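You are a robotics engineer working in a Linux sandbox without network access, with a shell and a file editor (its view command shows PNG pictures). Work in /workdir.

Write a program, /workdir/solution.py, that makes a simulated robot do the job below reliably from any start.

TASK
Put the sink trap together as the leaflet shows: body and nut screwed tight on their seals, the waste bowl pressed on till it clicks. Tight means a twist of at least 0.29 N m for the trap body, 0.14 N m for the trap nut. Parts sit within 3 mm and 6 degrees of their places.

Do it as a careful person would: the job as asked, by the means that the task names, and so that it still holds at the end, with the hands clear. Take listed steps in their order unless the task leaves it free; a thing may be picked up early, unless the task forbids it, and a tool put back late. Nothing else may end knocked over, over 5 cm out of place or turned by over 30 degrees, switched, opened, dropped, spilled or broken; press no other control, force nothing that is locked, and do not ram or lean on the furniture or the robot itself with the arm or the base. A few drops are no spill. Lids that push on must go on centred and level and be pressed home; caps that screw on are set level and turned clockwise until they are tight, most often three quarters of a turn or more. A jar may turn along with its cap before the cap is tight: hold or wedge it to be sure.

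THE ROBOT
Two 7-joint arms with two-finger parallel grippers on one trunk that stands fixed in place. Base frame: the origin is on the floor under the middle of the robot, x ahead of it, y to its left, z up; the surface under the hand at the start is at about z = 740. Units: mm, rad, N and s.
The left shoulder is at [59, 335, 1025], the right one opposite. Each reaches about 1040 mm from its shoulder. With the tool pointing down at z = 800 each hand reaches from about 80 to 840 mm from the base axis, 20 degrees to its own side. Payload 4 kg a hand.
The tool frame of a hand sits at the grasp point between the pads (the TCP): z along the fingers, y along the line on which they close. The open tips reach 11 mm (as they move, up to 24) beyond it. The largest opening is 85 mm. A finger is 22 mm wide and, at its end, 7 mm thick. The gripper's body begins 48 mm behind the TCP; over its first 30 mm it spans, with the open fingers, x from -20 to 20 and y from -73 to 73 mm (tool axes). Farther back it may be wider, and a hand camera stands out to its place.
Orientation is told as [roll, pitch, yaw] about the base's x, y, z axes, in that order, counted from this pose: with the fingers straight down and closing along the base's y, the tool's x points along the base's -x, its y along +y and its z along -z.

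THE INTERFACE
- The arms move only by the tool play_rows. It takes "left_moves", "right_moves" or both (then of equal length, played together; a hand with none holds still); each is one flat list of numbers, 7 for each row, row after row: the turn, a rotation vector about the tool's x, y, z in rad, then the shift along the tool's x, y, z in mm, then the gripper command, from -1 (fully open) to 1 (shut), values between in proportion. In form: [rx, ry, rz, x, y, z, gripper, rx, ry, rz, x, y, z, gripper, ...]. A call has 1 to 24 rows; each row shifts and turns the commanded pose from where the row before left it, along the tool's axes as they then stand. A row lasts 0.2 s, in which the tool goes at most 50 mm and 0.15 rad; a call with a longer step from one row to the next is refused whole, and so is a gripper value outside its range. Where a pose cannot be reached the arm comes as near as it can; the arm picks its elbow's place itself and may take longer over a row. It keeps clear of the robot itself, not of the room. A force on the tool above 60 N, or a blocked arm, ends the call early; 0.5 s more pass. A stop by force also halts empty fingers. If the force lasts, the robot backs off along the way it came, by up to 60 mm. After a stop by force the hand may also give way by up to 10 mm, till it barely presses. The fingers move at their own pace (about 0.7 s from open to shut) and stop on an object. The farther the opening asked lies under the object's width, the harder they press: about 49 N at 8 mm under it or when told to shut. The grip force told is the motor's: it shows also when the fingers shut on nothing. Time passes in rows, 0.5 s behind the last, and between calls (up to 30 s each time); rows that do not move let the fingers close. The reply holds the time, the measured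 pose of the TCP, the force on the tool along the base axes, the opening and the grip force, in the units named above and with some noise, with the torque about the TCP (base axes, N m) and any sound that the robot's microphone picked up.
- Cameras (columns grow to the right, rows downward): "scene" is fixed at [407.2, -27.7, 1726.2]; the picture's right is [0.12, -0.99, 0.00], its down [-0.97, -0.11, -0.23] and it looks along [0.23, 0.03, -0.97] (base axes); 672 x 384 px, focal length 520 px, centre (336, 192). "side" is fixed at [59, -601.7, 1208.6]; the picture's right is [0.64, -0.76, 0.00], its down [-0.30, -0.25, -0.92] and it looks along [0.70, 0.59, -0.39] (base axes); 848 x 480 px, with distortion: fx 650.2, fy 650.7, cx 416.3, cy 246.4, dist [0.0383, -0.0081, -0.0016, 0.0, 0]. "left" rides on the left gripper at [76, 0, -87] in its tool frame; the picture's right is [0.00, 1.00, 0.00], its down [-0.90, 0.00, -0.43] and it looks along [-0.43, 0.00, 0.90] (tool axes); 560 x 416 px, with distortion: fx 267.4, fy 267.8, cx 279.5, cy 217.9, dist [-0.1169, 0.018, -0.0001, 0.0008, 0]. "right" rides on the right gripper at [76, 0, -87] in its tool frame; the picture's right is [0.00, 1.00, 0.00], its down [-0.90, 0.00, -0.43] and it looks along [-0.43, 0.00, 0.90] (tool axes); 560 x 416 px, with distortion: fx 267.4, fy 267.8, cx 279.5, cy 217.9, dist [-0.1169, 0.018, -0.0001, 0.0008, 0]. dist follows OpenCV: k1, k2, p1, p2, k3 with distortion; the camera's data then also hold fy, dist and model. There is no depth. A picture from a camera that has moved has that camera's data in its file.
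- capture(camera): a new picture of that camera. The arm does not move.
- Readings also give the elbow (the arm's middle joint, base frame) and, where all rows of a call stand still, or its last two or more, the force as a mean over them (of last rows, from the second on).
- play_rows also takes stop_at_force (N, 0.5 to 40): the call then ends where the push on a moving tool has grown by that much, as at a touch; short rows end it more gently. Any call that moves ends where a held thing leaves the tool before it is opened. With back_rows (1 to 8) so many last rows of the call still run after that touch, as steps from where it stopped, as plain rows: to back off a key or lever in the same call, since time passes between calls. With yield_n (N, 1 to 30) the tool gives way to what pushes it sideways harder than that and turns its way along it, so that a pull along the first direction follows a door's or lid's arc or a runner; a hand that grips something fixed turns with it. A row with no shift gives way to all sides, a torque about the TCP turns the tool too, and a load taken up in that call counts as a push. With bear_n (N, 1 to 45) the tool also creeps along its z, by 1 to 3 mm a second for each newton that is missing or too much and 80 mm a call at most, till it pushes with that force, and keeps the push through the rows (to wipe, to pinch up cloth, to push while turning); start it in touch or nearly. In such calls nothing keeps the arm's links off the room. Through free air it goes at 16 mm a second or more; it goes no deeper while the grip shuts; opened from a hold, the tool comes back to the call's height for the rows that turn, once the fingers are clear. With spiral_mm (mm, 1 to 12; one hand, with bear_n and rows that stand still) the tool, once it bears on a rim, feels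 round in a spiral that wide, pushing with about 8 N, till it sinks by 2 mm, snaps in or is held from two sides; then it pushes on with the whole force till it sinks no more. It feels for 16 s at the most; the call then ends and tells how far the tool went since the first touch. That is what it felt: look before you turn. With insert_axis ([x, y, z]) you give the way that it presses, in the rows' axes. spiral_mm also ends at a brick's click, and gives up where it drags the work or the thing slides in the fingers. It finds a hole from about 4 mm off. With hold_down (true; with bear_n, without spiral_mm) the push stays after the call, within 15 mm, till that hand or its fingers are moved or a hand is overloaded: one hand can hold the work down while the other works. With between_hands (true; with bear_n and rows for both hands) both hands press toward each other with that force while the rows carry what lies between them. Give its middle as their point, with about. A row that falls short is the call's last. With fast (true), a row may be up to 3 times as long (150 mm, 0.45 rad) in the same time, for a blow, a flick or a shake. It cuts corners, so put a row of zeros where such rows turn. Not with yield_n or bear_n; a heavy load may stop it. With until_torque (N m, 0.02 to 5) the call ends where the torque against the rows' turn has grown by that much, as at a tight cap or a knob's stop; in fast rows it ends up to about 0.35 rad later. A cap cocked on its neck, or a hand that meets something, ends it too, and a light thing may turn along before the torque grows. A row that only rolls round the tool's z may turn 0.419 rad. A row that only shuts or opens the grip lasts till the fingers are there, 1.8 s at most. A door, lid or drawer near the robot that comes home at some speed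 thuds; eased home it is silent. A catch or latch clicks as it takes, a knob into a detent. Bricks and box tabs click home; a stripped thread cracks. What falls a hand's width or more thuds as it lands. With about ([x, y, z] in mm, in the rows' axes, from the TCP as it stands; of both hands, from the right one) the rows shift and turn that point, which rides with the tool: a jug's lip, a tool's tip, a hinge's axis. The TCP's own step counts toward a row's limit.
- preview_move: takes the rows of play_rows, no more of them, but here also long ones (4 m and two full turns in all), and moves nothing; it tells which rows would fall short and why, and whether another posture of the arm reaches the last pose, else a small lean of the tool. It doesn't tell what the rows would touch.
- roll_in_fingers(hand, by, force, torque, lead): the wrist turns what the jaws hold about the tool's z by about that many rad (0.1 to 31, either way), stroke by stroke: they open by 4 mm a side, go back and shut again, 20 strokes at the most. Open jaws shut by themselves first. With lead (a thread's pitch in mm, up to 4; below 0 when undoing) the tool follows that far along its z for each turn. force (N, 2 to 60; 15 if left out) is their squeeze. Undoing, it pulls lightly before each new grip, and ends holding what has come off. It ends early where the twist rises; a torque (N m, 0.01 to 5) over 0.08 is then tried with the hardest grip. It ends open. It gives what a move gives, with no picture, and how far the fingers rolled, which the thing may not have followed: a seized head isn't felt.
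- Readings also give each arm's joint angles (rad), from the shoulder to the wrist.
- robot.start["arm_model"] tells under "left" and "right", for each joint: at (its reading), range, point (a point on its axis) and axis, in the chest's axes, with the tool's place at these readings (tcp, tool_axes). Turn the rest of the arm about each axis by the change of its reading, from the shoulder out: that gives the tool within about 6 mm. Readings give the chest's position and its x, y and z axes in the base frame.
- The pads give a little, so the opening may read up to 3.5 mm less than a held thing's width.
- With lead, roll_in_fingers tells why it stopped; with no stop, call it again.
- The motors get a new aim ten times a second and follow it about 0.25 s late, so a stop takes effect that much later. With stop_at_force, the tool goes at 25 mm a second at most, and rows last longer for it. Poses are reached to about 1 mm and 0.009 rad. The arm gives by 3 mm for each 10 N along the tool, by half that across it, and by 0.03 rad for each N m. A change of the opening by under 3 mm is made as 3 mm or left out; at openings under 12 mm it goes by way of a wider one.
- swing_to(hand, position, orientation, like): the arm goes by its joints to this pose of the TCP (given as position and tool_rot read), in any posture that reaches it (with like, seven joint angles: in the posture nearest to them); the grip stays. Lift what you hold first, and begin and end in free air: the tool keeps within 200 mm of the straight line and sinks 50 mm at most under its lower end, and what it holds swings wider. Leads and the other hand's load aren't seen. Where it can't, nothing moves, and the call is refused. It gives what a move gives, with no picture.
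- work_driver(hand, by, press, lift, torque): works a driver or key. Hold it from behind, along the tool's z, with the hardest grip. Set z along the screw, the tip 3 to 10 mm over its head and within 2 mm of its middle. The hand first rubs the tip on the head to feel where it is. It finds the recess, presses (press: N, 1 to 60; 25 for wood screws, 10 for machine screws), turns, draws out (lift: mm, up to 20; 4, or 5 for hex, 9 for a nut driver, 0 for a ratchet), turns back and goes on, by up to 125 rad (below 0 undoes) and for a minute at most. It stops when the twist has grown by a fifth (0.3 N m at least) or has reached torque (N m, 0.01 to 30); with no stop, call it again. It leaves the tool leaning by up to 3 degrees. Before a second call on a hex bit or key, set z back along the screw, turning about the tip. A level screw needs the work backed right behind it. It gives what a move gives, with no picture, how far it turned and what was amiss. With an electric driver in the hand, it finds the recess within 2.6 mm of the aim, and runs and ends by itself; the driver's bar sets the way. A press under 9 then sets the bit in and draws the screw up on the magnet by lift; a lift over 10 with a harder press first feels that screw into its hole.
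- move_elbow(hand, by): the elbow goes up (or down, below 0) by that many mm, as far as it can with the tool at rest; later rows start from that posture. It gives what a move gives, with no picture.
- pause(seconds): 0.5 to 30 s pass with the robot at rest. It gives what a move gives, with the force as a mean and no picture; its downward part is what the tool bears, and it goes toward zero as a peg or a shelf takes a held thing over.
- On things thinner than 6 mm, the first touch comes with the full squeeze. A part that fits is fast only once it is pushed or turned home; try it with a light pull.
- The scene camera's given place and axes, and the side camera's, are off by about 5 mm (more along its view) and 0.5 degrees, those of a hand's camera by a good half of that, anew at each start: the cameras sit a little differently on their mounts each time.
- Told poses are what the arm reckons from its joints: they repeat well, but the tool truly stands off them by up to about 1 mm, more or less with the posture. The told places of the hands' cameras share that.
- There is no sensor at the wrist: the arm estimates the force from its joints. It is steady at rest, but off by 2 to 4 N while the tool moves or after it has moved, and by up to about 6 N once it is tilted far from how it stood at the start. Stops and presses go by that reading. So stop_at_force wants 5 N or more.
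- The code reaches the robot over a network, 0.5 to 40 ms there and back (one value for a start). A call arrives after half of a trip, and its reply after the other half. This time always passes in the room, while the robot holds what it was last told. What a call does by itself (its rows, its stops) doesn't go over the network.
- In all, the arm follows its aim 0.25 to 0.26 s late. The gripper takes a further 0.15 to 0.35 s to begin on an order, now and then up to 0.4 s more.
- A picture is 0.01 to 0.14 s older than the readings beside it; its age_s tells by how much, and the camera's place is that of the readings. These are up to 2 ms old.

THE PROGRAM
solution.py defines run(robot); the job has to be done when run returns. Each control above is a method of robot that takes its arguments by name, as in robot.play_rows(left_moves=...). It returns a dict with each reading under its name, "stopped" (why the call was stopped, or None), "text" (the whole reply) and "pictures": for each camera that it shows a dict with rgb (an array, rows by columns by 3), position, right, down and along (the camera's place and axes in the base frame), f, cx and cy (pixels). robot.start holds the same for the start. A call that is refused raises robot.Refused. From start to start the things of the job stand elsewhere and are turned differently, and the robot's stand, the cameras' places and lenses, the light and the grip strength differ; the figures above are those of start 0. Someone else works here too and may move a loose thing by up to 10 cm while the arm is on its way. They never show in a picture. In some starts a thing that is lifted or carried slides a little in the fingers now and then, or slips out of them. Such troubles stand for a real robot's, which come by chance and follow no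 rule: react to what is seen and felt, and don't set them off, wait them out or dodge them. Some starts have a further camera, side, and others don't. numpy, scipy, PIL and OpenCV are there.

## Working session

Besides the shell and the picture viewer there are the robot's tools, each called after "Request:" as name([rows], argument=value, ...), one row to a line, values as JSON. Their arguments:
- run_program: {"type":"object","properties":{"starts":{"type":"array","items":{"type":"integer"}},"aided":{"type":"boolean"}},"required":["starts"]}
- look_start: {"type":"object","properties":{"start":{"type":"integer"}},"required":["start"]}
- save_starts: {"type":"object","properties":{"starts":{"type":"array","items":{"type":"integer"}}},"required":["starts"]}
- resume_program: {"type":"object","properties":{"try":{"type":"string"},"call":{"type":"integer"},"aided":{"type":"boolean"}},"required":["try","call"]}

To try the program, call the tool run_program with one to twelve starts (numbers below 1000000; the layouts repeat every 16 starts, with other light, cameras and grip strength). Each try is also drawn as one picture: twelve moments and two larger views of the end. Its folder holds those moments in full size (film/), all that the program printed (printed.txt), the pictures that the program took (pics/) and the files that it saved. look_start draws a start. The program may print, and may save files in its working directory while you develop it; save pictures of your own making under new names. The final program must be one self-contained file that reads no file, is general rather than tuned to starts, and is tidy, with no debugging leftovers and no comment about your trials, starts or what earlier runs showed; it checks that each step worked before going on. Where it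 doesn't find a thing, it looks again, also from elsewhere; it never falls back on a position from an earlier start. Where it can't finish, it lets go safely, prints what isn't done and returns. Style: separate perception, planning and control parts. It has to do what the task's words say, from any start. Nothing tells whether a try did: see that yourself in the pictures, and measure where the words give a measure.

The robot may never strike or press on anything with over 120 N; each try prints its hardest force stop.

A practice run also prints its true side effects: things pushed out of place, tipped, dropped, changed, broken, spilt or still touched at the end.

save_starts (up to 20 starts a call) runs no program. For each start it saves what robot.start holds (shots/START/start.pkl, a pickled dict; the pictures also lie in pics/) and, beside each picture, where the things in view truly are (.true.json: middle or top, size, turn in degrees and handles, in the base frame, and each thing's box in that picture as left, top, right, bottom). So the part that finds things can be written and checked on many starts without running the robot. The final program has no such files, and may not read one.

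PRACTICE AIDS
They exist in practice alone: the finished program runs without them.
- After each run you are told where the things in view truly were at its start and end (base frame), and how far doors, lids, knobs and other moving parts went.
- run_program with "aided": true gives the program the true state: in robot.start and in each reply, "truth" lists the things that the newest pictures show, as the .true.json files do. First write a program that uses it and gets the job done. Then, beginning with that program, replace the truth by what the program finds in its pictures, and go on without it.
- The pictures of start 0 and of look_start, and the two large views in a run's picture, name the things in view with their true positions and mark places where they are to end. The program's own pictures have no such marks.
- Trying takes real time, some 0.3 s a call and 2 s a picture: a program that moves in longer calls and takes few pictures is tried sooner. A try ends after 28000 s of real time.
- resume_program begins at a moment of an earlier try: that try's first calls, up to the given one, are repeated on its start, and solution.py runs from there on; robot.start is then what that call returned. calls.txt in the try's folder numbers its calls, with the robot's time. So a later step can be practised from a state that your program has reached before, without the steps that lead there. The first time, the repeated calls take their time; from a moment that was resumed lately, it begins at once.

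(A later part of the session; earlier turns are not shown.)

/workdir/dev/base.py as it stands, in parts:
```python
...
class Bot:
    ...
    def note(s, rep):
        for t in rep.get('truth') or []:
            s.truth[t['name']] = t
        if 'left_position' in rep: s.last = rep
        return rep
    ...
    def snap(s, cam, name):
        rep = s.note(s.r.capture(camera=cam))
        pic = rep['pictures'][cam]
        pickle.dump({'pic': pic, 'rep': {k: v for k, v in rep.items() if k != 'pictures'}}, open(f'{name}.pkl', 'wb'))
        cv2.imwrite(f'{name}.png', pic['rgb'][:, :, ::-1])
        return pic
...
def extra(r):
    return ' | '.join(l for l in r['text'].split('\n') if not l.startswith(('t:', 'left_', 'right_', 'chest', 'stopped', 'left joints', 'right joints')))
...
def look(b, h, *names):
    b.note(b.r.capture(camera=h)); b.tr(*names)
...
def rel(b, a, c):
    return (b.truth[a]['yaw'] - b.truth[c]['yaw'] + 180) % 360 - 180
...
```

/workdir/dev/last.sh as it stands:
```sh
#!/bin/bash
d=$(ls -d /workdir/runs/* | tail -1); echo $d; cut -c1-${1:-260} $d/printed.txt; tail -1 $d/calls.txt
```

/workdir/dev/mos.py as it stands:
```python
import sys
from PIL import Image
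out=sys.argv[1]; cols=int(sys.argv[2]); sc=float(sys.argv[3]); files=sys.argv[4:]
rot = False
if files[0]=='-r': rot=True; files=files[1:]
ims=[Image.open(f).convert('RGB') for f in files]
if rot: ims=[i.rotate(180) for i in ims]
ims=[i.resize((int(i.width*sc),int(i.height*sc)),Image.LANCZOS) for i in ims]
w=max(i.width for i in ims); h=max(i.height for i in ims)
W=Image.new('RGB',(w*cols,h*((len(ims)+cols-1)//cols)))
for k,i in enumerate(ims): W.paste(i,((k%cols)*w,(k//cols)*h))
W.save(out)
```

Request:
resume_program(try="runs/025_start5", call=307, aided=true)

```text
start 5: the program ran to its end; ended at 399 s after 38 calls; force stops 0; side effects: trap body is still touched; trap nut is still touched; picture: runs/026_start5/film.png
truly, at the start (base frame, mm): trap cup middle [596.0, -35.0, 767.0], turned -6.0 degrees; cup seal middle [600.0, 167.0, 754.0], turned -86.0 degrees; dip pipe middle [700.0, 161.0, 794.0], turned -86.0 degrees; pipe seal middle [592.0, 263.0, 755.0], turned -86.0 degrees; waste strainer middle [687.0, -201.0, 752.0], turned -90.0 degrees; waste stopper middle [590.0, -295.0, 760.0], turned -90.0 degrees; trap body middle [685.0, 255.0, 781.0], turned -86.0 degrees; trap nut middle [591.0, -199.0, 755.0], turned -90.0 degrees; waste bowl middle [686.0, -293.0, 765.0], turned -90.0 degrees; parts tray middle [639.0, -247.0, 746.0], turned -90.0 degrees; parts tray middle [644.0, 219.0, 746.0], turned -86.0 degrees
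truly, at the end (base frame, mm): trap cup middle [421.0, -1.0, 767.0], turned 65.0 degrees; cup seal middle [421.0, -1.0, 779.0], turned -19.0 degrees; dip pipe middle [420.0, 0.0, 861.0], turned -86.0 degrees; pipe seal middle [420.0, -1.0, 858.0], turned -86.0 degrees; waste strainer middle [687.0, -201.0, 752.0], turned -90.0 degrees; waste stopper middle [590.0, -295.0, 760.0], turned -90.0 degrees; trap body middle [420.0, -14.0, 818.0], turned -91.0 degrees; trap nut middle [421.0, -1.0, 862.0], turned -90.0 degrees; waste bowl middle [686.0, -293.0, 765.0], turned -90.0 degrees; parts tray middle [644.0, 219.0, 746.0], turned -86.0 degrees; parts tray middle [639.0, -247.0, 746.0], turned -90.0 degrees
, 0.0, 861.0] yaw -86.0 tilt 0 [811.0, 911.0] {}
[-0.712, 1.777, -1.044, 1.974, -0.667, 0.37, 2.693] [367.1, 605.9, 944.1]
[-0.236, 0.6, -0.696, 1.696, 0.435, 1.009, 2.531]
[-0.4 -0.2 18.2]
grip right t 374.2 p [591.1, -199.3, 773.3] [-0.003, -0.004, 0.0] F [0.7, 0.7, 1.3] T [-0.01, -0.01, -0.03] gap 49.9 36.6  
   truth trap nut [420.0, 0.0, 928.0] yaw -90.0 tilt 0 [916.0, 939.0] {}
   truth dip pipe [420.0, -1.0, 861.0] yaw -86.0 tilt 0 [811.0, 911.0] {}
 right t 384.6 p [420.0, -0.1, 945.9] [-0.002, 0.002, 0.002] F [-0.6, 1.6, 1.2] T [-0.15, -0.33, 0.11] gap 49.9 36.9  
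 t 386.2 [420.4, -0.6, 935.8] [-0.002, 0.004, 0.0] F [-3.0, -1.0, 1.2] T [0.15, -0.62, 0.12] 49.9  
   truth trap nut [420.0, -1.0, 918.0] yaw -90.0 tilt 0 [906.0, 929.0] {}
 t 387.7 [420.8, -0.3, 927.8] [-0.002, 0.004, 0.0] F [0.3, -1.0, 1.3] T [0.22, -0.09, 0.22] 49.9  
   truth trap nut [420.0, 0.0, 910.0] yaw -90.0 tilt 0 [898.0, 921.0] {}
 t 389.2 [420.5, -0.0, 919.8] [-0.002, 0.004, 0.0] F [-0.4, -1.9, 1.9] T [0.41, -0.23, 0.08] 49.9  
   truth trap nut [420.0, 0.0, 902.0] yaw -90.0 tilt 0 [890.0, 913.0] {}
 t 390.5 [420.6, -0.1, 912.1] [-0.002, 0.004, 0.0] F [-0.3, -0.1, -0.2] T [0.05, -0.23, 0.17] 49.9  
   truth trap nut [420.0, 0.0, 894.0] yaw -90.0 tilt 0 [882.0, 905.0] {}
 t 391.8 [420.5, -0.4, 904.1] [-0.002, 0.004, 0.0] F [0.9, 0.2, 1.4] T [0.11, 0.04, 0.14] 49.9  
   truth trap nut [420.0, 0.0, 886.0] yaw -90.0 tilt 0 [875.0, 897.0] {}
 t 393.1 [420.8, -0.2, 895.8] [-0.002, 0.004, 0.0] F [1.0, 0.8, 2.7] T [-0.01, 0.02, 0.13] 49.9  
   truth trap nut [420.0, 0.0, 878.0] yaw -90.0 tilt 0 [866.0, 889.0] {}
 t 394.4 [421.0, -0.4, 888.6] [-0.004, 0.004, 0.0] F [-0.9, 0.0, 4.3] T [0.01, -0.19, 0.21] 49.9  
   truth trap nut [420.0, 0.0, 870.0] yaw -90.0 tilt 0 [859.0, 881.0] {}
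 t 395.8 [421.0, -0.7, 880.0] [-0.004, 0.002, 0.0] F [-0.5, 0.3, 3.4] T [-0.11, -0.19, 0.05] 49.9  
   truth trap nut [421.0, -1.0, 862.0] yaw -90.0 tilt 0 [851.0, 873.0] {}
 t 396.9 [421.0, -0.7, 880.0] [-0.002, 0.002, 0.0] F [-0.3, 1.1, 2.9] T [-0.12, -0.2, 0.05] 49.9 stopped in row 3 (right hand): the force on the tool changed by as much as was asked; the commanded pose now lies on the 
   truth trap nut [421.0, -1.0, 862.0] yaw -90.0 tilt 0 [851.0, 873.0] {}
 t 399.0 [421.0, -0.7, 880.0] [-0.002, 0.002, 0.0] F [-1.2, 0.0, 8.6] T [-0.16, -0.14, 0.05] 49.9  
   truth trap nut [421.0, -1.0, 862.0] yaw -90.0 tilt 0 [851.0, 873.0] {}
   truth trap cup [421.0, -1.0, 767.0] yaw 65.0 tilt 0 [740.0, 794.0] {}
```

```bash
cd /workdir; dev/last.sh 230 | head -24; d=$(ls -d runs/* | tail -1); tail -1 $d/calls.txt; python dev/mos.py view/a.png 3 1 $d/{v0,v1,a1,a2,a3,a4}.png
```

```text
/workdir/runs/026_start5
grip left t 351.6 p [420.7, -0.6, 950.7] [0.0, 0.001, 0.0] F [-1.8, 0.9, -0.5] T [-0.21, -0.22, -0.07] gap 85.1 0.0  
[-0.82, 1.239, -0.646, 2.0, -0.885, 1.016, 2.793] [325.8, 623.9, 1165.8]
80 t 358.9 [419.3, 87.6, 821.1] [0.073, 1.524, 1.646] F [0.5, 1.9, 0.2] T [-0.07, -0.3, 0.3] 85.1  
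40 t 360.0 [420.0, 47.9, 819.0] [0.066, 1.52, 1.637] F [1.3, 3.2, 0.8] T [0.09, -0.15, 0.23] 85.1  
15 t 360.9 [420.1, 22.1, 818.1] [0.065, 1.522, 1.635] F [1.6, 3.6, 0.3] T [0.1, -0.18, 0.05] 85.1  
0 t 361.6 [419.2, 7.8, 816.4] [0.066, 1.52, 1.639] F [0.9, 2.9, 0.4] T [-0.05, -0.11, 0.24] 85.1  
grip left t 364.2 p [420.0, 7.9, 817.4] [0.07, 1.52, 1.64] F [0.4, 2.5, 0.1] T [-0.06, -0.1, 0.3] gap 51.5 36.9  
   truth trap cup [421.0, -1.0, 767.0] yaw 65.0 tilt 0 [740.0, 794.0] {}
   truth dip pipe [420.0, 0.0, 861.0] yaw -86.0 tilt 0 [811.0, 911.0] {}
[-0.712, 1.777, -1.044, 1.974, -0.667, 0.37, 2.693] [367.1, 605.9, 944.1]
[-0.236, 0.6, -0.696, 1.696, 0.435, 1.009, 2.531]
[-0.4 -0.2 18.2]
grip right t 374.2 p [591.1, -199.3, 773.3] [-0.003, -0.004, 0.0] F [0.7, 0.7, 1.3] T [-0.01, -0.01, -0.03] gap 49.9 36.6  
   truth trap nut [420.0, 0.0, 928.0] yaw -90.0 tilt 0 [916.0, 939.0] {}
   truth dip pipe [420.0, -1.0, 861.0] yaw -86.0 tilt 0 [811.0, 911.0] {}
 right t 384.6 p [420.0, -0.1, 945.9] [-0.002, 0.002, 0.002] F [-0.6, 1.6, 1.2] T [-0.15, -0.33, 0.11] gap 49.9 36.9  
 t 386.2 [420.4, -0.6, 935.8] [-0.002, 0.004, 0.0] F [-3.0, -1.0, 1.2] T [0.15, -0.62, 0.12] 49.9  
   truth trap nut [420.0, -1.0, 918.0] yaw -90.0 tilt 0 [906.0, 929.0] {}
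 t 387.7 [420.8, -0.3, 927.8] [-0.002, 0.004, 0.0] F [0.3, -1.0, 1.3] T [0.22, -0.09, 0.22] 49.9  
   truth trap nut [420.0, 0.0, 910.0] yaw -90.0 tilt 0 [898.0, 921.0] {}
 t 389.2 [420.5, -0.0, 919.8] [-0.002, 0.004, 0.0] F [-0.4, -1.9, 1.9] T [0.41, -0.23, 0.08] 49.9  
   truth trap nut [420.0, 0.0, 902.0] yaw -90.0 tilt 0 [890.0, 913.0] {}
 t 390.5 [420.6, -0.1, 912.1] [-0.002, 0.004, 0.0] F [-0.3, -0.1, -0.2] T [0.05, -0.23, 0.17] 49.9  
345 399.1 s capture
```

View /workdir/view/a.png

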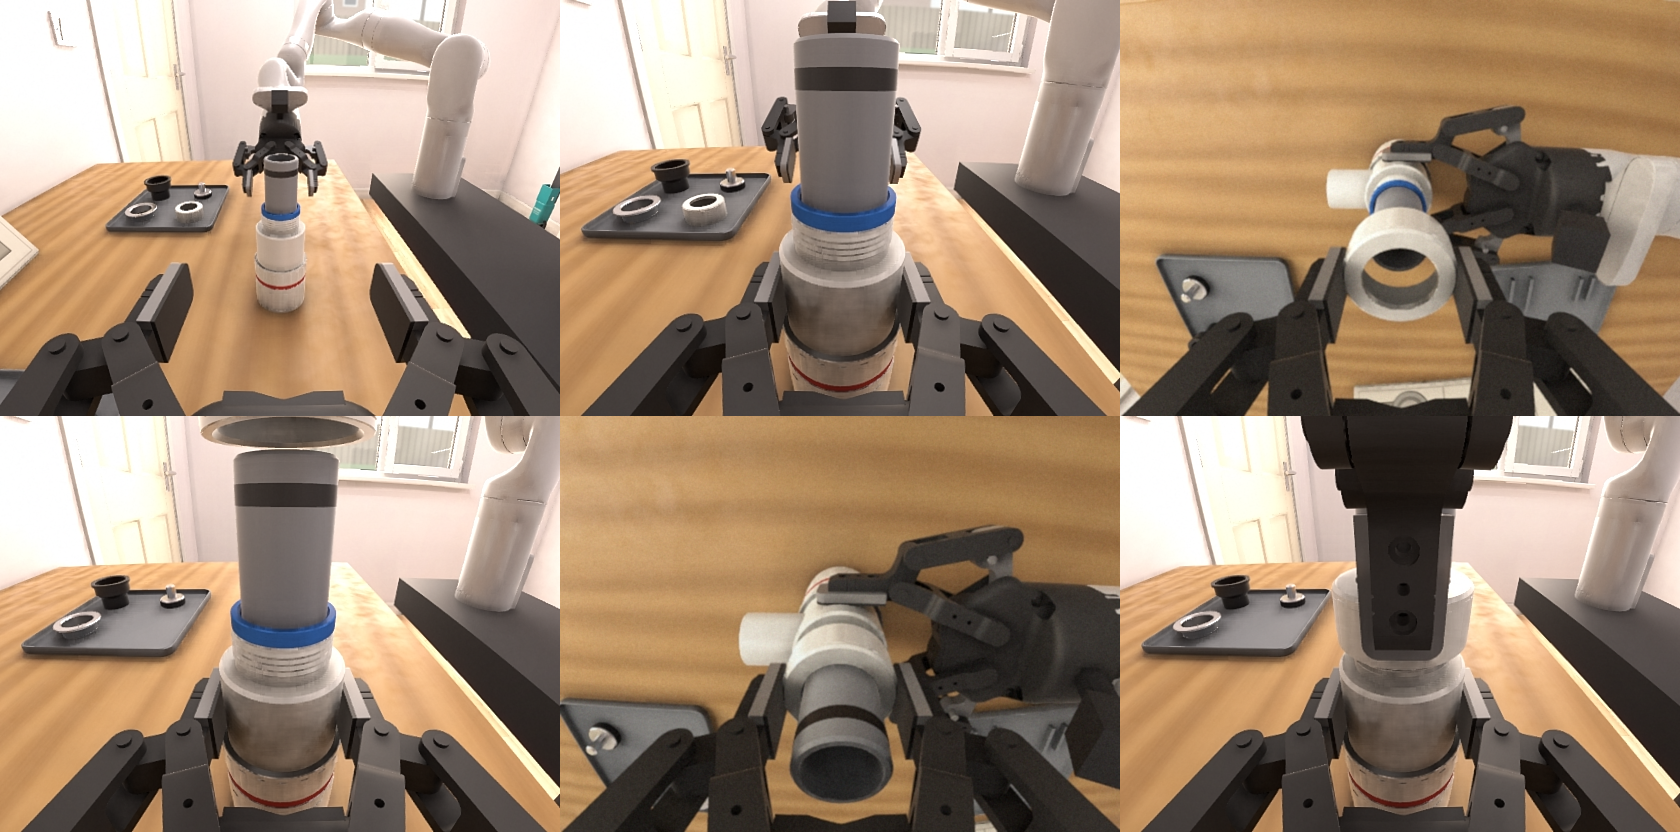

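```bash
cd /workdir; cat > dev/e21.py <<'EOF'
def run(robot):
    b = Bot(robot)
    h = 'right'; v = 'left'
    def st(tag):
        r = b.last; t = b.truth
        print(tag, r['t'], r[h + '_position'], r[h + '_tool_rot'][2], r[h + '_wrist_force'], r[h + '_wrist_torque'], '|', r[v + '_wrist_torque'][2], r[h + '_joint angles'], 'nut', t['trap nut']['foot_top_z'], t['trap nut']['yaw'], 'rel', rel(b, 'trap nut', 'trap body'), (r['stopped'] or '')[:180], extra(r)[:400])
    look(b, v); st('start')
    for k in range(5):
        b.note(robot.roll_in_fingers(hand=h, by=6.0, force=20, lead=3, torque=0.25)); st(k); print({k: x for k, x in b.last.items() if not k.startswith(('left', 'right', 'chest', 'text', 'truth'))})
    b.snap(v, 'a')
EOF
cat dev/base.py dev/e21.py > solution.py
```

```text
(no output)
```

Request:
resume_program(try="runs/026_start5", call=345, aided=true)

```text
start 5: the program ran to its end; ended at 514 s after 7 calls; force stops 0; side effects: trap body is still touched; picture: runs/027_start5/film.png
truly, at the start (base frame, mm): trap cup middle [596.0, -35.0, 767.0], turned -6.0 degrees; cup seal middle [600.0, 167.0, 754.0], turned -86.0 degrees; dip pipe middle [700.0, 161.0, 794.0], turned -86.0 degrees; pipe seal middle [592.0, 263.0, 755.0], turned -86.0 degrees; waste strainer middle [687.0, -201.0, 752.0], turned -90.0 degrees; waste stopper middle [590.0, -295.0, 760.0], turned -90.0 degrees; trap body middle [685.0, 255.0, 781.0], turned -86.0 degrees; trap nut middle [591.0, -199.0, 755.0], turned -90.0 degrees; waste bowl middle [686.0, -293.0, 765.0], turned -90.0 degrees; parts tray middle [639.0, -247.0, 746.0], turned -90.0 degrees; parts tray middle [644.0, 219.0, 746.0], turned -86.0 degrees
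truly, at the end (base frame, mm): trap cup middle [421.0, -1.0, 767.0], turned 65.0 degrees; cup seal middle [421.0, -1.0, 779.0], turned -19.0 degrees; dip pipe middle [420.0, 0.0, 861.0], turned -86.0 degrees; pipe seal middle [421.0, -1.0, 858.0], turned -86.0 degrees; waste strainer middle [687.0, -201.0, 752.0], turned -90.0 degrees; waste stopper middle [590.0, -295.0, 760.0], turned -90.0 degrees; trap body middle [420.0, -14.0, 818.0], turned -91.0 degrees; trap nut middle [421.0, -1.0, 854.0], turned -89.0 degrees; waste bowl middle [686.0, -293.0, 765.0], turned -90.0 degrees; parts tray middle [644.0, 219.0, 746.0], turned -86.0 degrees; parts tray middle [639.0, -247.0, 746.0], turned -90.0 degrees
start 399.1 [420.9, -0.4, 880.0] 0.0 [-1.2, 0.0, 8.6] [-0.16, -0.17, 0.05] | 0.3 [0.335, 0.698, -0.667, 1.588, 0.482, 1.028, 2.0] nut [851.0, 873.0] -90.0 rel 1.0  taken
0 421.3 [420.3, -1.0, 877.6] -2.857 [0.1, 1.1, 2.0] [-0.04, -0.14, -0.01] | 0.16 [0.759, 0.592, 0.033, 1.614, -0.024, 0.935, -0.431] nut [848.0, 870.0] -74.0 rel 17.0  fingers rolled: 6.004 | strokes: 3
{'stopped': None, 't': 421.3, 'fingers rolled': 6.004, 'strokes': 3, 'pictures': {}}
1 444.0 [420.7, -0.9, 875.6] 0.567 [0.2, 1.2, 0.7] [-0.17, -0.19, 0.02] | 0.17 [1.183, 0.679, 0.724, 1.632, -0.504, 1.031, -2.878] nut [846.0, 868.0] -58.0 rel 33.0  fingers rolled: 6.004 | strokes: 3
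{'stopped': None, 't': 444.0, 'fingers rolled': 6.004, 'strokes': 3, 'pictures': {}}
2 477.1 [420.2, -1.1, 873.1] 0.85 [1.6, -0.6, 0.9] [0.18, 0.23, -0.04] | 0.14 [1.173, 0.675, 0.703, 1.634, -0.492, 1.021, -2.604] nut [844.0, 866.0] -41.0 rel 50.0  fingers rolled: 6.004 | strokes: 3
{'stopped': None, 't': 477.1, 'fingers rolled': 6.004, 'strokes': 3, 'pictures': {}}
3 500.9 [420.5, -1.0, 873.3] 3.079 [0.0, 0.4, -0.2] [-0.03, -0.09, 0.11] | 0.17 [0.798, 0.599, 0.094, 1.621, -0.068, 0.927, -0.742] nut [843.0, 865.0] -90.0 rel 1.0 the twist at the wrist rose to the torque asked for fingers rolled: 0.75 | strokes: 3
{'stopped': 'the twist at the wrist rose to the torque asked for', 't': 500.9, 'fingers rolled': 0.75, 'strokes': 3, 'pictures': {}}
4 513.9 [420.2, -0.7, 873.4] 3.014 [-0.2, 1.7, -1.0] [-0.11, -0.1, -0.04] | 0.28 [0.81, 0.599, 0.11, 1.621, -0.077, 0.927, -0.799] nut [843.0, 865.0] -89.0 rel 2.0 the twist at the wrist rose to the torque asked for fingers rolled: 0.035 | strokes: 2
{'stopped': 'the twist at the wrist rose to the torque asked for', 't': 513.9, 'fingers rolled': 0.035, 'strokes': 2, 'pictures': {}}
```

```bash
cd /workdir; dev/last.sh 700
```

```text
/workdir/runs/027_start5
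start 399.1 [420.9, -0.4, 880.0] 0.0 [-1.2, 0.0, 8.6] [-0.16, -0.17, 0.05] | 0.3 [0.335, 0.698, -0.667, 1.588, 0.482, 1.028, 2.0] nut [851.0, 873.0] -90.0 rel 1.0  taken
0 421.3 [420.3, -1.0, 877.6] -2.857 [0.1, 1.1, 2.0] [-0.04, -0.14, -0.01] | 0.16 [0.759, 0.592, 0.033, 1.614, -0.024, 0.935, -0.431] nut [848.0, 870.0] -74.0 rel 17.0  fingers rolled: 6.004 | strokes: 3
{'stopped': None, 't': 421.3, 'fingers rolled': 6.004, 'strokes': 3, 'pictures': {}}
1 444.0 [420.7, -0.9, 875.6] 0.567 [0.2, 1.2, 0.7] [-0.17, -0.19, 0.02] | 0.17 [1.183, 0.679, 0.724, 1.632, -0.504, 1.031, -2.878] nut [846.0, 868.0] -58.0 rel 33.0  fingers rolled: 6.004 | strokes: 3
{'stopped': None, 't': 444.0, 'fingers rolled': 6.004, 'strokes': 3, 'pictures': {}}
2 477.1 [420.2, -1.1, 873.1] 0.85 [1.6, -0.6, 0.9] [0.18, 0.23, -0.04] | 0.14 [1.173, 0.675, 0.703, 1.634, -0.492, 1.021, -2.604] nut [844.0, 866.0] -41.0 rel 50.0  fingers rolled: 6.004 | strokes: 3
{'stopped': None, 't': 477.1, 'fingers rolled': 6.004, 'strokes': 3, 'pictures': {}}
3 500.9 [420.5, -1.0, 873.3] 3.079 [0.0, 0.4, -0.2] [-0.03, -0.09, 0.11] | 0.17 [0.798, 0.599, 0.094, 1.621, -0.068, 0.927, -0.742] nut [843.0, 865.0] -90.0 rel 1.0 the twist at the wrist rose to the torque asked for fingers rolled: 0.75 | strokes: 3
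{'stopped': 'the twist at the wrist rose to the torque asked for', 't': 500.9, 'fingers rolled': 0.75, 'strokes': 3, 'pictures': {}}
4 513.9 [420.2, -0.7, 873.4] 3.014 [-0.2, 1.7, -1.0] [-0.11, -0.1, -0.04] | 0.28 [0.81, 0.599, 0.11, 1.621, -0.077, 0.927, -0.799] nut [843.0, 865.0] -89.0 rel 2.0 the twist at the wrist rose to the torque asked for fingers rolled: 0.035 | strokes: 2
{'stopped': 'the twist at the wrist rose to the torque asked for', 't': 513.9, 'fingers rolled': 0.035, 'strokes': 2, 'pictures': {}}
352 513.9 s capture
```

```bash
cd /workdir; ls; ls dev; cat dev/base.py; cat dev/e21.py; cat dev/e20.py
```

```text
dev
pics
runs
shots
solution.py
start0
view
base.py
crop.py
e1.py
e10.py
e11.py
e12.py
e13.py
e14.py
e15.py
e16.py
e17.py
e18.py
e19.py
e2.py
e20.py
e21.py
e3.py
e4.py
e5.py
e6.py
e7.py
e8.py
e9.py
geo.py
last.sh
m1.py
m2.py
m3.py
m4.py
mos.py
import numpy as np, cv2, pickle
from scipy.spatial.transform import Rotation as Rot
np.set_printoptions(suppress=True, linewidth=200)
R0 = np.diag([-1.0, 1.0, -1.0])
def rpy_to_R(rpy): return Rot.from_euler('xyz', rpy).as_matrix() @ R0
def R_to_rpy(R): return Rot.from_matrix(R @ R0.T).as_euler('xyz')
def grip_cmd(gap): return float(np.clip(1 - 2 * gap / 85.0, -1, 1))
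def down(yaw=0.0): return rpy_to_R([0, 0, yaw])
def side_R(heading, dip): return rpy_to_R([0, -(np.pi / 2 - dip), heading])
class Bot:
    def __init__(s, robot):
        s.r = robot; s.last = robot.start; s.n = 0
        s.truth = {}
        s.note(robot.start)
        s.grip = {h: (grip_cmd(s.last[h + '_finger_gap']) if s.last[h + '_grip_force'] < 5 else 1.0) for h in ('left', 'right')}
        s.cmd = {h: s.pose(h) for h in ('left', 'right')}
    def note(s, rep):
        for t in rep.get('truth') or []:
            s.truth[t['name']] = t
        if 'left_position' in rep: s.last = rep
        return rep
    def pose(s, h):
        return np.array(s.last[h + '_position'], float), rpy_to_R(s.last[h + '_tool_rot'])
    def sync(s, h): s.cmd[h] = s.pose(h)
    def rows(s, h, p1, R1, step=40.0, turn=0.14, grip=None):
        p, R = s.cmd[h]
        if grip is not None: s.grip[h] = grip
        rv = Rot.from_matrix(R.T @ R1).as_rotvec()
        n = int(max(1, np.ceil(np.linalg.norm(p1 - p) / step), np.ceil(np.linalg.norm(rv) / turn)))
        out = []
        for i in range(n):
            Ri = R @ Rot.from_rotvec(rv * i / n).as_matrix()
            out.append(list(rv / n) + list(Ri.T @ (p1 - p) / n) + [s.grip[h]])
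        return out
    def play(s, h, rows, **kw):
        rep = s.note(s.r.play_rows(**{h + '_moves': [float(x) for r in rows for x in r]}, **kw))
        p, R = s.cmd[h]
        for r in rows:
            p = p + R @ np.array(r[3:6], float); R = R @ Rot.from_rotvec(r[:3]).as_matrix()
        s.cmd[h] = (p, R)
        if rep['stopped'] or 'bear_n' in kw: s.sync(h)
        return rep
    def say(s, h, tag=''):
        r = s.last
        print(tag, h, 't', r['t'], 'p', r[h + '_position'], r[h + '_tool_rot'], 'F', r[h + '_wrist_force'], 'T', r[h + '_wrist_torque'], 'gap', r[h + '_finger_gap'], r[h + '_grip_force'], (r['stopped'] or '')[:300], extra(r))
    def move(s, h, p1, R1=None, step=40.0, turn=0.14, grip=None, quiet=False, **kw):
        p1 = np.array(p1, float)
        if R1 is None: R1 = s.cmd[h][1]
        while True:
            rows = s.rows(h, p1, R1, step, turn, grip)
            rep = s.play(h, rows[:24], **kw)
            if len(rows) <= 24 or rep['stopped']: break
        p, R = s.pose(h)
        if not quiet: print(h, 'move', np.round(p1, 1), 'err', np.round(p - p1, 1), np.round(Rot.from_matrix(R @ R1.T).as_rotvec(), 3), 'F', rep[h + '_wrist_force'], (rep['stopped'] or '')[:200], extra(rep))
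        return rep
    def fine(s, h, p1, R1=None):
        if R1 is None: R1 = s.cmd[h][1]
        s.move(h, p1, R1, quiet=True)
        p, R = s.pose(h)
        if np.linalg.norm(p - p1) > 1.2 or Rot.from_matrix(R @ R1.T).magnitude() > 0.012: s.sync(h)
        return s.move(h, p1, R1)
    def set_grip(s, h, g):
        s.grip[h] = g
        rep = s.play(h, [[0] * 6 + [g]])
        s.say(h, 'grip')
        return rep
    def snap(s, cam, name):
        rep = s.note(s.r.capture(camera=cam))
        pic = rep['pictures'][cam]
        pickle.dump({'pic': pic, 'rep': {k: v for k, v in rep.items() if k != 'pictures'}}, open(f'{name}.pkl', 'wb'))
        cv2.imwrite(f'{name}.png', pic['rgb'][:, :, ::-1])
        return pic
    def tr(s, *names):
        for n in names:
            t = s.truth.get(n)
            if t: print('   truth', n, t['centre'], 'yaw', t['yaw'], 'tilt', t['tilt'], t['foot_top_z'], {k: v for k, v in t.items() if k not in ('name', 'centre', 'yaw', 'tilt', 'foot_top_z', 'size', 'box')})
def extra(r):
    return ' | '.join(l for l in r['text'].split('\n') if not l.startswith(('t:', 'left_', 'right_', 'chest', 'stopped', 'left joints', 'right joints')))
def cam_pose(target, dist, R):
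    along = R @ np.array([-0.43, 0, 0.903])
    return np.array(target, float) - dist * along - R @ np.array([76, 0, -87.0])
def lift(b, h, dz, grip=None, step=15):
    p, R = b.cmd[h]
    b.move(h, p + [0, 0, dz], R, step=step, grip=grip, quiet=True)
    b.sync(h)
def still(b, h, n): return [[0] * 6 + [b.grip[h]]] * n
def go(b, h, p1, R1=None, tol=None, step=40.0, grip=None, turn=0.14):
    p1 = np.array(p1, float)
    if R1 is None: R1 = b.cmd[h][1]
    for k in range(8):
        rep = b.move(h, p1 + ([0, 0, 0.9 * (k % 2)]), R1, step=step, turn=turn, grip=grip, quiet=True)
        if rep['stopped']: print('   go stopped', rep['stopped'][:150]); return rep
        if 'out of reach' in rep['text']: print('   go', extra(rep)); b.sync(h); return rep
        p, R = b.pose(h); pc, Rc = b.cmd[h]
        w = 0.4 if np.linalg.norm(p - pc) < 2 else 0.9
        b.cmd[h] = (pc + w * (p - pc), Rot.from_rotvec(w * Rot.from_matrix(R @ Rc.T).as_rotvec()).as_matrix() @ Rc)
        if tol is None or np.linalg.norm((p - p1)[:2]) < tol: break
    return rep
def grip_ring(b, h, d):
    ask = d - 1.0
    for k in range(6):
        b.set_grip(h, grip_cmd(ask)); g = b.last[h + '_finger_gap']
        if d - 0.95 <= g <= d - 0.25: return g
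        b.set_grip(h, grip_cmd(d + 5))
def cen(b, n): return np.array(b.truth[n]['centre'], float)
def body_axis(b):
    t = b.truth['trap body']; a = np.radians(t['yaw'])
    return cen(b, 'trap body')[:2] - 13.5 * np.array([np.cos(a), np.sin(a)])
def glide(b, h, p1, R1=None, v=20.0, **kw):
    p, R = b.cmd[h]; p1 = np.array(p1, float)
    if R1 is None: R1 = R
    rv = Rot.from_matrix(R.T @ R1).as_rotvec()
    n = int(np.clip(np.ceil(max(1.57 * np.linalg.norm(p1 - p) / v, 1.57 * np.linalg.norm(rv) / 0.14, 1.2 * np.sqrt(np.linalg.norm(p1 - p)))), 1, 24))
    s = (1 - np.cos(np.linspace(0, np.pi, n + 1))) / 2
    rows = [list(rv * (s[i + 1] - s[i])) + list((R @ Rot.from_rotvec(rv * s[i]).as_matrix()).T @ (p1 - p) * (s[i + 1] - s[i])) + [b.grip[h]] for i in range(n)]
    rep = b.play(h, rows, **kw)
    if not rep['stopped']:
        p, R = b.pose(h); pc, Rc = b.cmd[h]
        w = 0.4 if np.linalg.norm(p - pc) < 2 else 0.9
        b.cmd[h] = (pc + w * (p - pc), Rot.from_rotvec(w * Rot.from_matrix(R @ Rc.T).as_rotvec()).as_matrix() @ Rc)
    return rep
def look(b, h, *names):
    b.note(b.r.capture(camera=h)); b.tr(*names)
def pick_ring(b, h, name, ask, z):
    for k in range(5):
        c = cen(b, name); yaw = np.radians(b.truth['trap body']['yaw'] + 90) if name == 'cup seal' else 0.0
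        go(b, h, [c[0], c[1], z + 30], down(yaw), grip=grip_cmd(ask + 9)); look(b, h); c = cen(b, name)
        go(b, h, [c[0], c[1], z], step=15, tol=0.7); p = b.pose(h)[0]
        b.set_grip(h, grip_cmd(ask))
        glide(b, h, [c[0], c[1], z + 14]); g = b.grip[h]
        b.play(h, [[0, 0, 0, 0, 0, s, g] for s in (-8, 8, -8, 0, 8, 0)]); look(b, h, name)
        dz = b.pose(h)[0][2] - cen(b, name)[2]
        if dz < p[2] - c[2] + 2.2: return np.array([p[0] - c[0], 0, dz])
        glide(b, h, [c[0], c[1], z + 4]); b.set_grip(h, grip_cmd(ask + 9))
def roll(b, h, ang, per=0.4, **kw):
    n = int(np.ceil(abs(ang) / per))
    return b.play(h, [[0, 0, ang / n, 0, 0, 0, b.grip[h]]] * n, **kw)
def rel(b, a, c):
    return (b.truth[a]['yaw'] - b.truth[c]['yaw'] + 180) % 360 - 180
def brief(b, h, tag=''):
    r = b.last
    print(tag, 't', r['t'], r[h + '_position'], r[h + '_tool_rot'], 'F', r[h + '_wrist_force'], 'T', r[h + '_wrist_torque'], r[h + '_finger_gap'], (r['stopped'] or '')[:120], extra(r)[:200])
def vise_R(heading, dip): return side_R(heading, dip) @ Rot.from_rotvec([0, 0, np.pi]).as_matrix()
def run(robot):
    b = Bot(robot)
    h = 'right'; v = 'left'
    def st(tag):
        r = b.last; t = b.truth
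        print(tag, r['t'], r[h + '_position'], r[h + '_tool_rot'][2], r[h + '_wrist_force'], r[h + '_wrist_torque'], '|', r[v + '_wrist_torque'][2], r[h + '_joint angles'], 'nut', t['trap nut']['foot_top_z'], t['trap nut']['yaw'], 'rel', rel(b, 'trap nut', 'trap body'), (r['stopped'] or '')[:180], extra(r)[:400])
    look(b, v); st('start')
    for k in range(5):
        b.note(robot.roll_in_fingers(hand=h, by=6.0, force=20, lead=3, torque=0.25)); st(k); print({k: x for k, x in b.last.items() if not k.startswith(('left', 'right', 'chest', 'text', 'truth'))})
    b.snap(v, 'a')
def run(robot):
    b = Bot(robot)
    h = 'right'; v = 'left'; w = np.array([420.1, -0.4])
    look(b, v); b.set_grip(v, -1); go(b, v, [430, 200, 960])
    R = vise_R(-np.pi / 2, 0.05); p = np.array([w[0], w[1], 817]) - 8 * R[:, 2]
    rep = b.note(robot.swing_to(hand=v, position=list(p - 150 * R[:, 2] + [0, 0, 70]), orientation=list(R_to_rpy(R)))); b.sync(v); print(b.last['left_joint angles'], b.last['left_elbow'])
    b.snap(v, 'v0')
    for d in (80, 40, 15, 0):
        go(b, v, p - d * R[:, 2], R, step=15); brief(b, v, d)
    go(b, v, p, R, tol=0.5); b.set_grip(v, 1); b.snap(v, 'v1'); b.tr('trap cup', 'dip pipe'); print(b.last['left_joint angles'], b.last['left_elbow'])
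    w[0] = b.pose(v)[0][0]
    go(b, h, [430, -230, 930])
    rep = b.note(robot.swing_to(hand=h, position=[500, -230, 900], orientation=[0, 0, 0], like=[-0.32, 0.48, -0.73, 1.70, 0.35, 1.10, 2.62])); b.sync(h); print(b.last['right_joint angles'])
    look(b, h); c = cen(b, 'trap nut')
    go(b, h, [c[0], c[1], 820], down(0), grip=grip_cmd(66)); go(b, h, [c[0], c[1], 773], tol=0.5); print(b.pose(h)[0] - c); b.set_grip(h, 1)
    glide(b, h, [c[0], c[1], 830]); glide(b, h, [500, -120, 960], v=40); glide(b, h, [w[0], w[1], 960]); go(b, h, [w[0], w[1], 946], tol=0.4); b.snap(h, 'a1'); b.snap(v, 'a2'); b.tr('trap nut', 'dip pipe'); b.say(h)
    for k in range(10):
        rep = b.move(h, [w[0], w[1], 936 - 8 * k], step=2, stop_at_force=6, quiet=True); brief(b, h); b.tr('trap nut')
        if rep['stopped']: break
    b.play(h, still(b, h, 8), bear_n=8); brief(b, h); b.tr('trap nut', 'trap cup')
    b.snap(h, 'a3'); b.snap(v, 'a4')
```

```bash
cd /workdir; cat dev/geo.py dev/mos.py dev/crop.py dev/last.sh; ls runs; tail -5 runs/027_start5/calls.txt; cat runs/027_start5/printed.txt | tail -30
```

```text
import numpy as np, cv2, pickle
def project(pic, P):
    d = np.asarray(P, float) - np.asarray(pic['position'])
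    z = d @ np.asarray(pic['along']); x = d @ np.asarray(pic['right']) / z; y = d @ np.asarray(pic['down']) / z
    if 'dist' in pic:
        k1, k2, p1, p2, k3 = pic['dist']; r2 = x * x + y * y
        g = 1 + r2 * (k1 + r2 * (k2 + r2 * k3))
        x, y = x * g + 2 * p1 * x * y + p2 * (r2 + 2 * x * x), y * g + p1 * (r2 + 2 * y * y) + 2 * p2 * x * y
    return np.stack([pic['cx'] + pic['f'] * x, pic['cy'] + pic.get('fy', pic['f']) * y], -1)
def plane_view(pic, o, u, v, ur, vr, s=6, gamma=1.0, grid=10):
    U, V = np.meshgrid(np.arange(ur[0], ur[1], 1 / s), np.arange(vr[1], vr[0], -1 / s))
    P = np.asarray(o, float) + U[..., None] * np.asarray(u) + V[..., None] * np.asarray(v)
    px = project(pic, P).astype(np.float32)
    im = cv2.remap(pic['rgb'], px[..., 0], px[..., 1], cv2.INTER_CUBIC)
    im = (255 * (im / 255.) ** gamma).astype(np.uint8)
    if grid:
        ov = im.copy()
        for a in range(int(np.ceil(ur[0] / grid)) * grid, int(ur[1]), grid):
            x = int(round((a - ur[0]) * s)); cv2.line(ov, (x, 0), (x, im.shape[0]), (0, 255, 0), 1); cv2.putText(im, str(a), (x + 1, 10), 0, 0.35, (255, 255, 0), 1); cv2.putText(ov, str(a), (x + 1, 10), 0, 0.35, (255, 255, 0), 1)
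        for a in range(int(np.ceil(vr[0] / grid)) * grid, int(vr[1]), grid):
            y = int(round((vr[1] - a) * s)); cv2.line(ov, (0, y), (im.shape[1], y), (0, 255, 0), 1); cv2.putText(im, str(a), (1, y - 1), 0, 0.35, (255, 255, 0), 1); cv2.putText(ov, str(a), (1, y - 1), 0, 0.35, (255, 255, 0), 1)
        im = cv2.addWeighted(im, 0.75, ov, 0.25, 0)
    return im
def load(f): return pickle.load(open(f, 'rb'))['pic']
import sys
from PIL import Image
out=sys.argv[1]; cols=int(sys.argv[2]); sc=float(sys.argv[3]); files=sys.argv[4:]
rot = False
if files[0]=='-r': rot=True; files=files[1:]
ims=[Image.open(f).convert('RGB') for f in files]
if rot: ims=[i.rotate(180) for i in ims]
ims=[i.resize((int(i.width*sc),int(i.height*sc)),Image.LANCZOS) for i in ims]
w=max(i.width for i in ims); h=max(i.height for i in ims)
W=Image.new('RGB',(w*cols,h*((len(ims)+cols-1)//cols)))
for k,i in enumerate(ims): W.paste(i,((k%cols)*w,(k//cols)*h))
W.save(out)
import sys
from PIL import Image
cols=int(sys.argv[1]); box=tuple(map(int,sys.argv[2].split(','))); sc=float(sys.argv[3])
ims=[Image.open(f).convert('RGB').rotate(180).crop(box) for f in sys.argv[4:]]
w,h=int(ims[0].width*sc),int(ims[0].height*sc)
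W=Image.new('RGB',(w*cols,h*((len(ims)+cols-1)//cols)))
for k,i in enumerate(ims): W.paste(i.resize((w,h),Image.LANCZOS),((k%cols)*w,(k//cols)*h))
W.save('/workdir/view/a.png')
#!/bin/bash
d=$(ls -d /workdir/runs/* | tail -1); echo $d; cut -c1-${1:-260} $d/printed.txt; tail -1 $d/calls.txt
002_start3
003_start3
004_start3
005_start3
006_start3
007_start3
008_start3
009_start3
010_start3
011_start3
012_start13
012_start5
013_start0
013_start11
013_start15
013_start3
013_start7
013_start9
014_start3
015_start13
015_start5
016_start5
017_start5
018_start5
019_start5
020_start5
021_start5
022_start5
023_start5
024_start5
025_start5
026_start5
027_start5
348 444.0 s roll_in_fingers
349 477.1 s roll_in_fingers
350 500.9 s roll_in_fingers
351 513.9 s roll_in_fingers
352 513.9 s capture
start 399.1 [420.9, -0.4, 880.0] 0.0 [-1.2, 0.0, 8.6] [-0.16, -0.17, 0.05] | 0.3 [0.335, 0.698, -0.667, 1.588, 0.482, 1.028, 2.0] nut [851.0, 873.0] -90.0 rel 1.0  taken
0 421.3 [420.3, -1.0, 877.6] -2.857 [0.1, 1.1, 2.0] [-0.04, -0.14, -0.01] | 0.16 [0.759, 0.592, 0.033, 1.614, -0.024, 0.935, -0.431] nut [848.0, 870.0] -74.0 rel 17.0  fingers rolled: 6.004 | strokes: 3
{'stopped': None, 't': 421.3, 'fingers rolled': 6.004, 'strokes': 3, 'pictures': {}}
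1 444.0 [420.7, -0.9, 875.6] 0.567 [0.2, 1.2, 0.7] [-0.17, -0.19, 0.02] | 0.17 [1.183, 0.679, 0.724, 1.632, -0.504, 1.031, -2.878] nut [846.0, 868.0] -58.0 rel 33.0  fingers rolled: 6.004 | strokes: 3
{'stopped': None, 't': 444.0, 'fingers rolled': 6.004, 'strokes': 3, 'pictures': {}}
2 477.1 [420.2, -1.1, 873.1] 0.85 [1.6, -0.6, 0.9] [0.18, 0.23, -0.04] | 0.14 [1.173, 0.675, 0.703, 1.634, -0.492, 1.021, -2.604] nut [844.0, 866.0] -41.0 rel 50.0  fingers rolled: 6.004 | strokes: 3
{'stopped': None, 't': 477.1, 'fingers rolled': 6.004, 'strokes': 3, 'pictures': {}}
3 500.9 [420.5, -1.0, 873.3] 3.079 [0.0, 0.4, -0.2] [-0.03, -0.09, 0.11] | 0.17 [0.798, 0.599, 0.094, 1.621, -0.068, 0.927, -0.742] nut [843.0, 865.0] -90.0 rel 1.0 the twist at the wrist rose to the torque asked for fingers rolled: 0.75 | strokes: 3
{'stopped': 'the twist at the wrist rose to the torque asked for', 't': 500.9, 'fingers rolled': 0.75, 'strokes': 3, 'pictures': {}}
4 513.9 [420.2, -0.7, 873.4] 3.014 [-0.2, 1.7, -1.0] [-0.11, -0.1, -0.04] | 0.28 [0.81, 0.599, 0.11, 1.621, -0.077, 0.927, -0.799] nut [843.0, 865.0] -89.0 rel 2.0 the twist at the wrist rose to the torque asked for fingers rolled: 0.035 | strokes: 2
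{'stopped': 'the twist at the wrist rose to the torque asked for', 't': 513.9, 'fingers rolled': 0.035, 'strokes': 2, 'pictures': {}}
```

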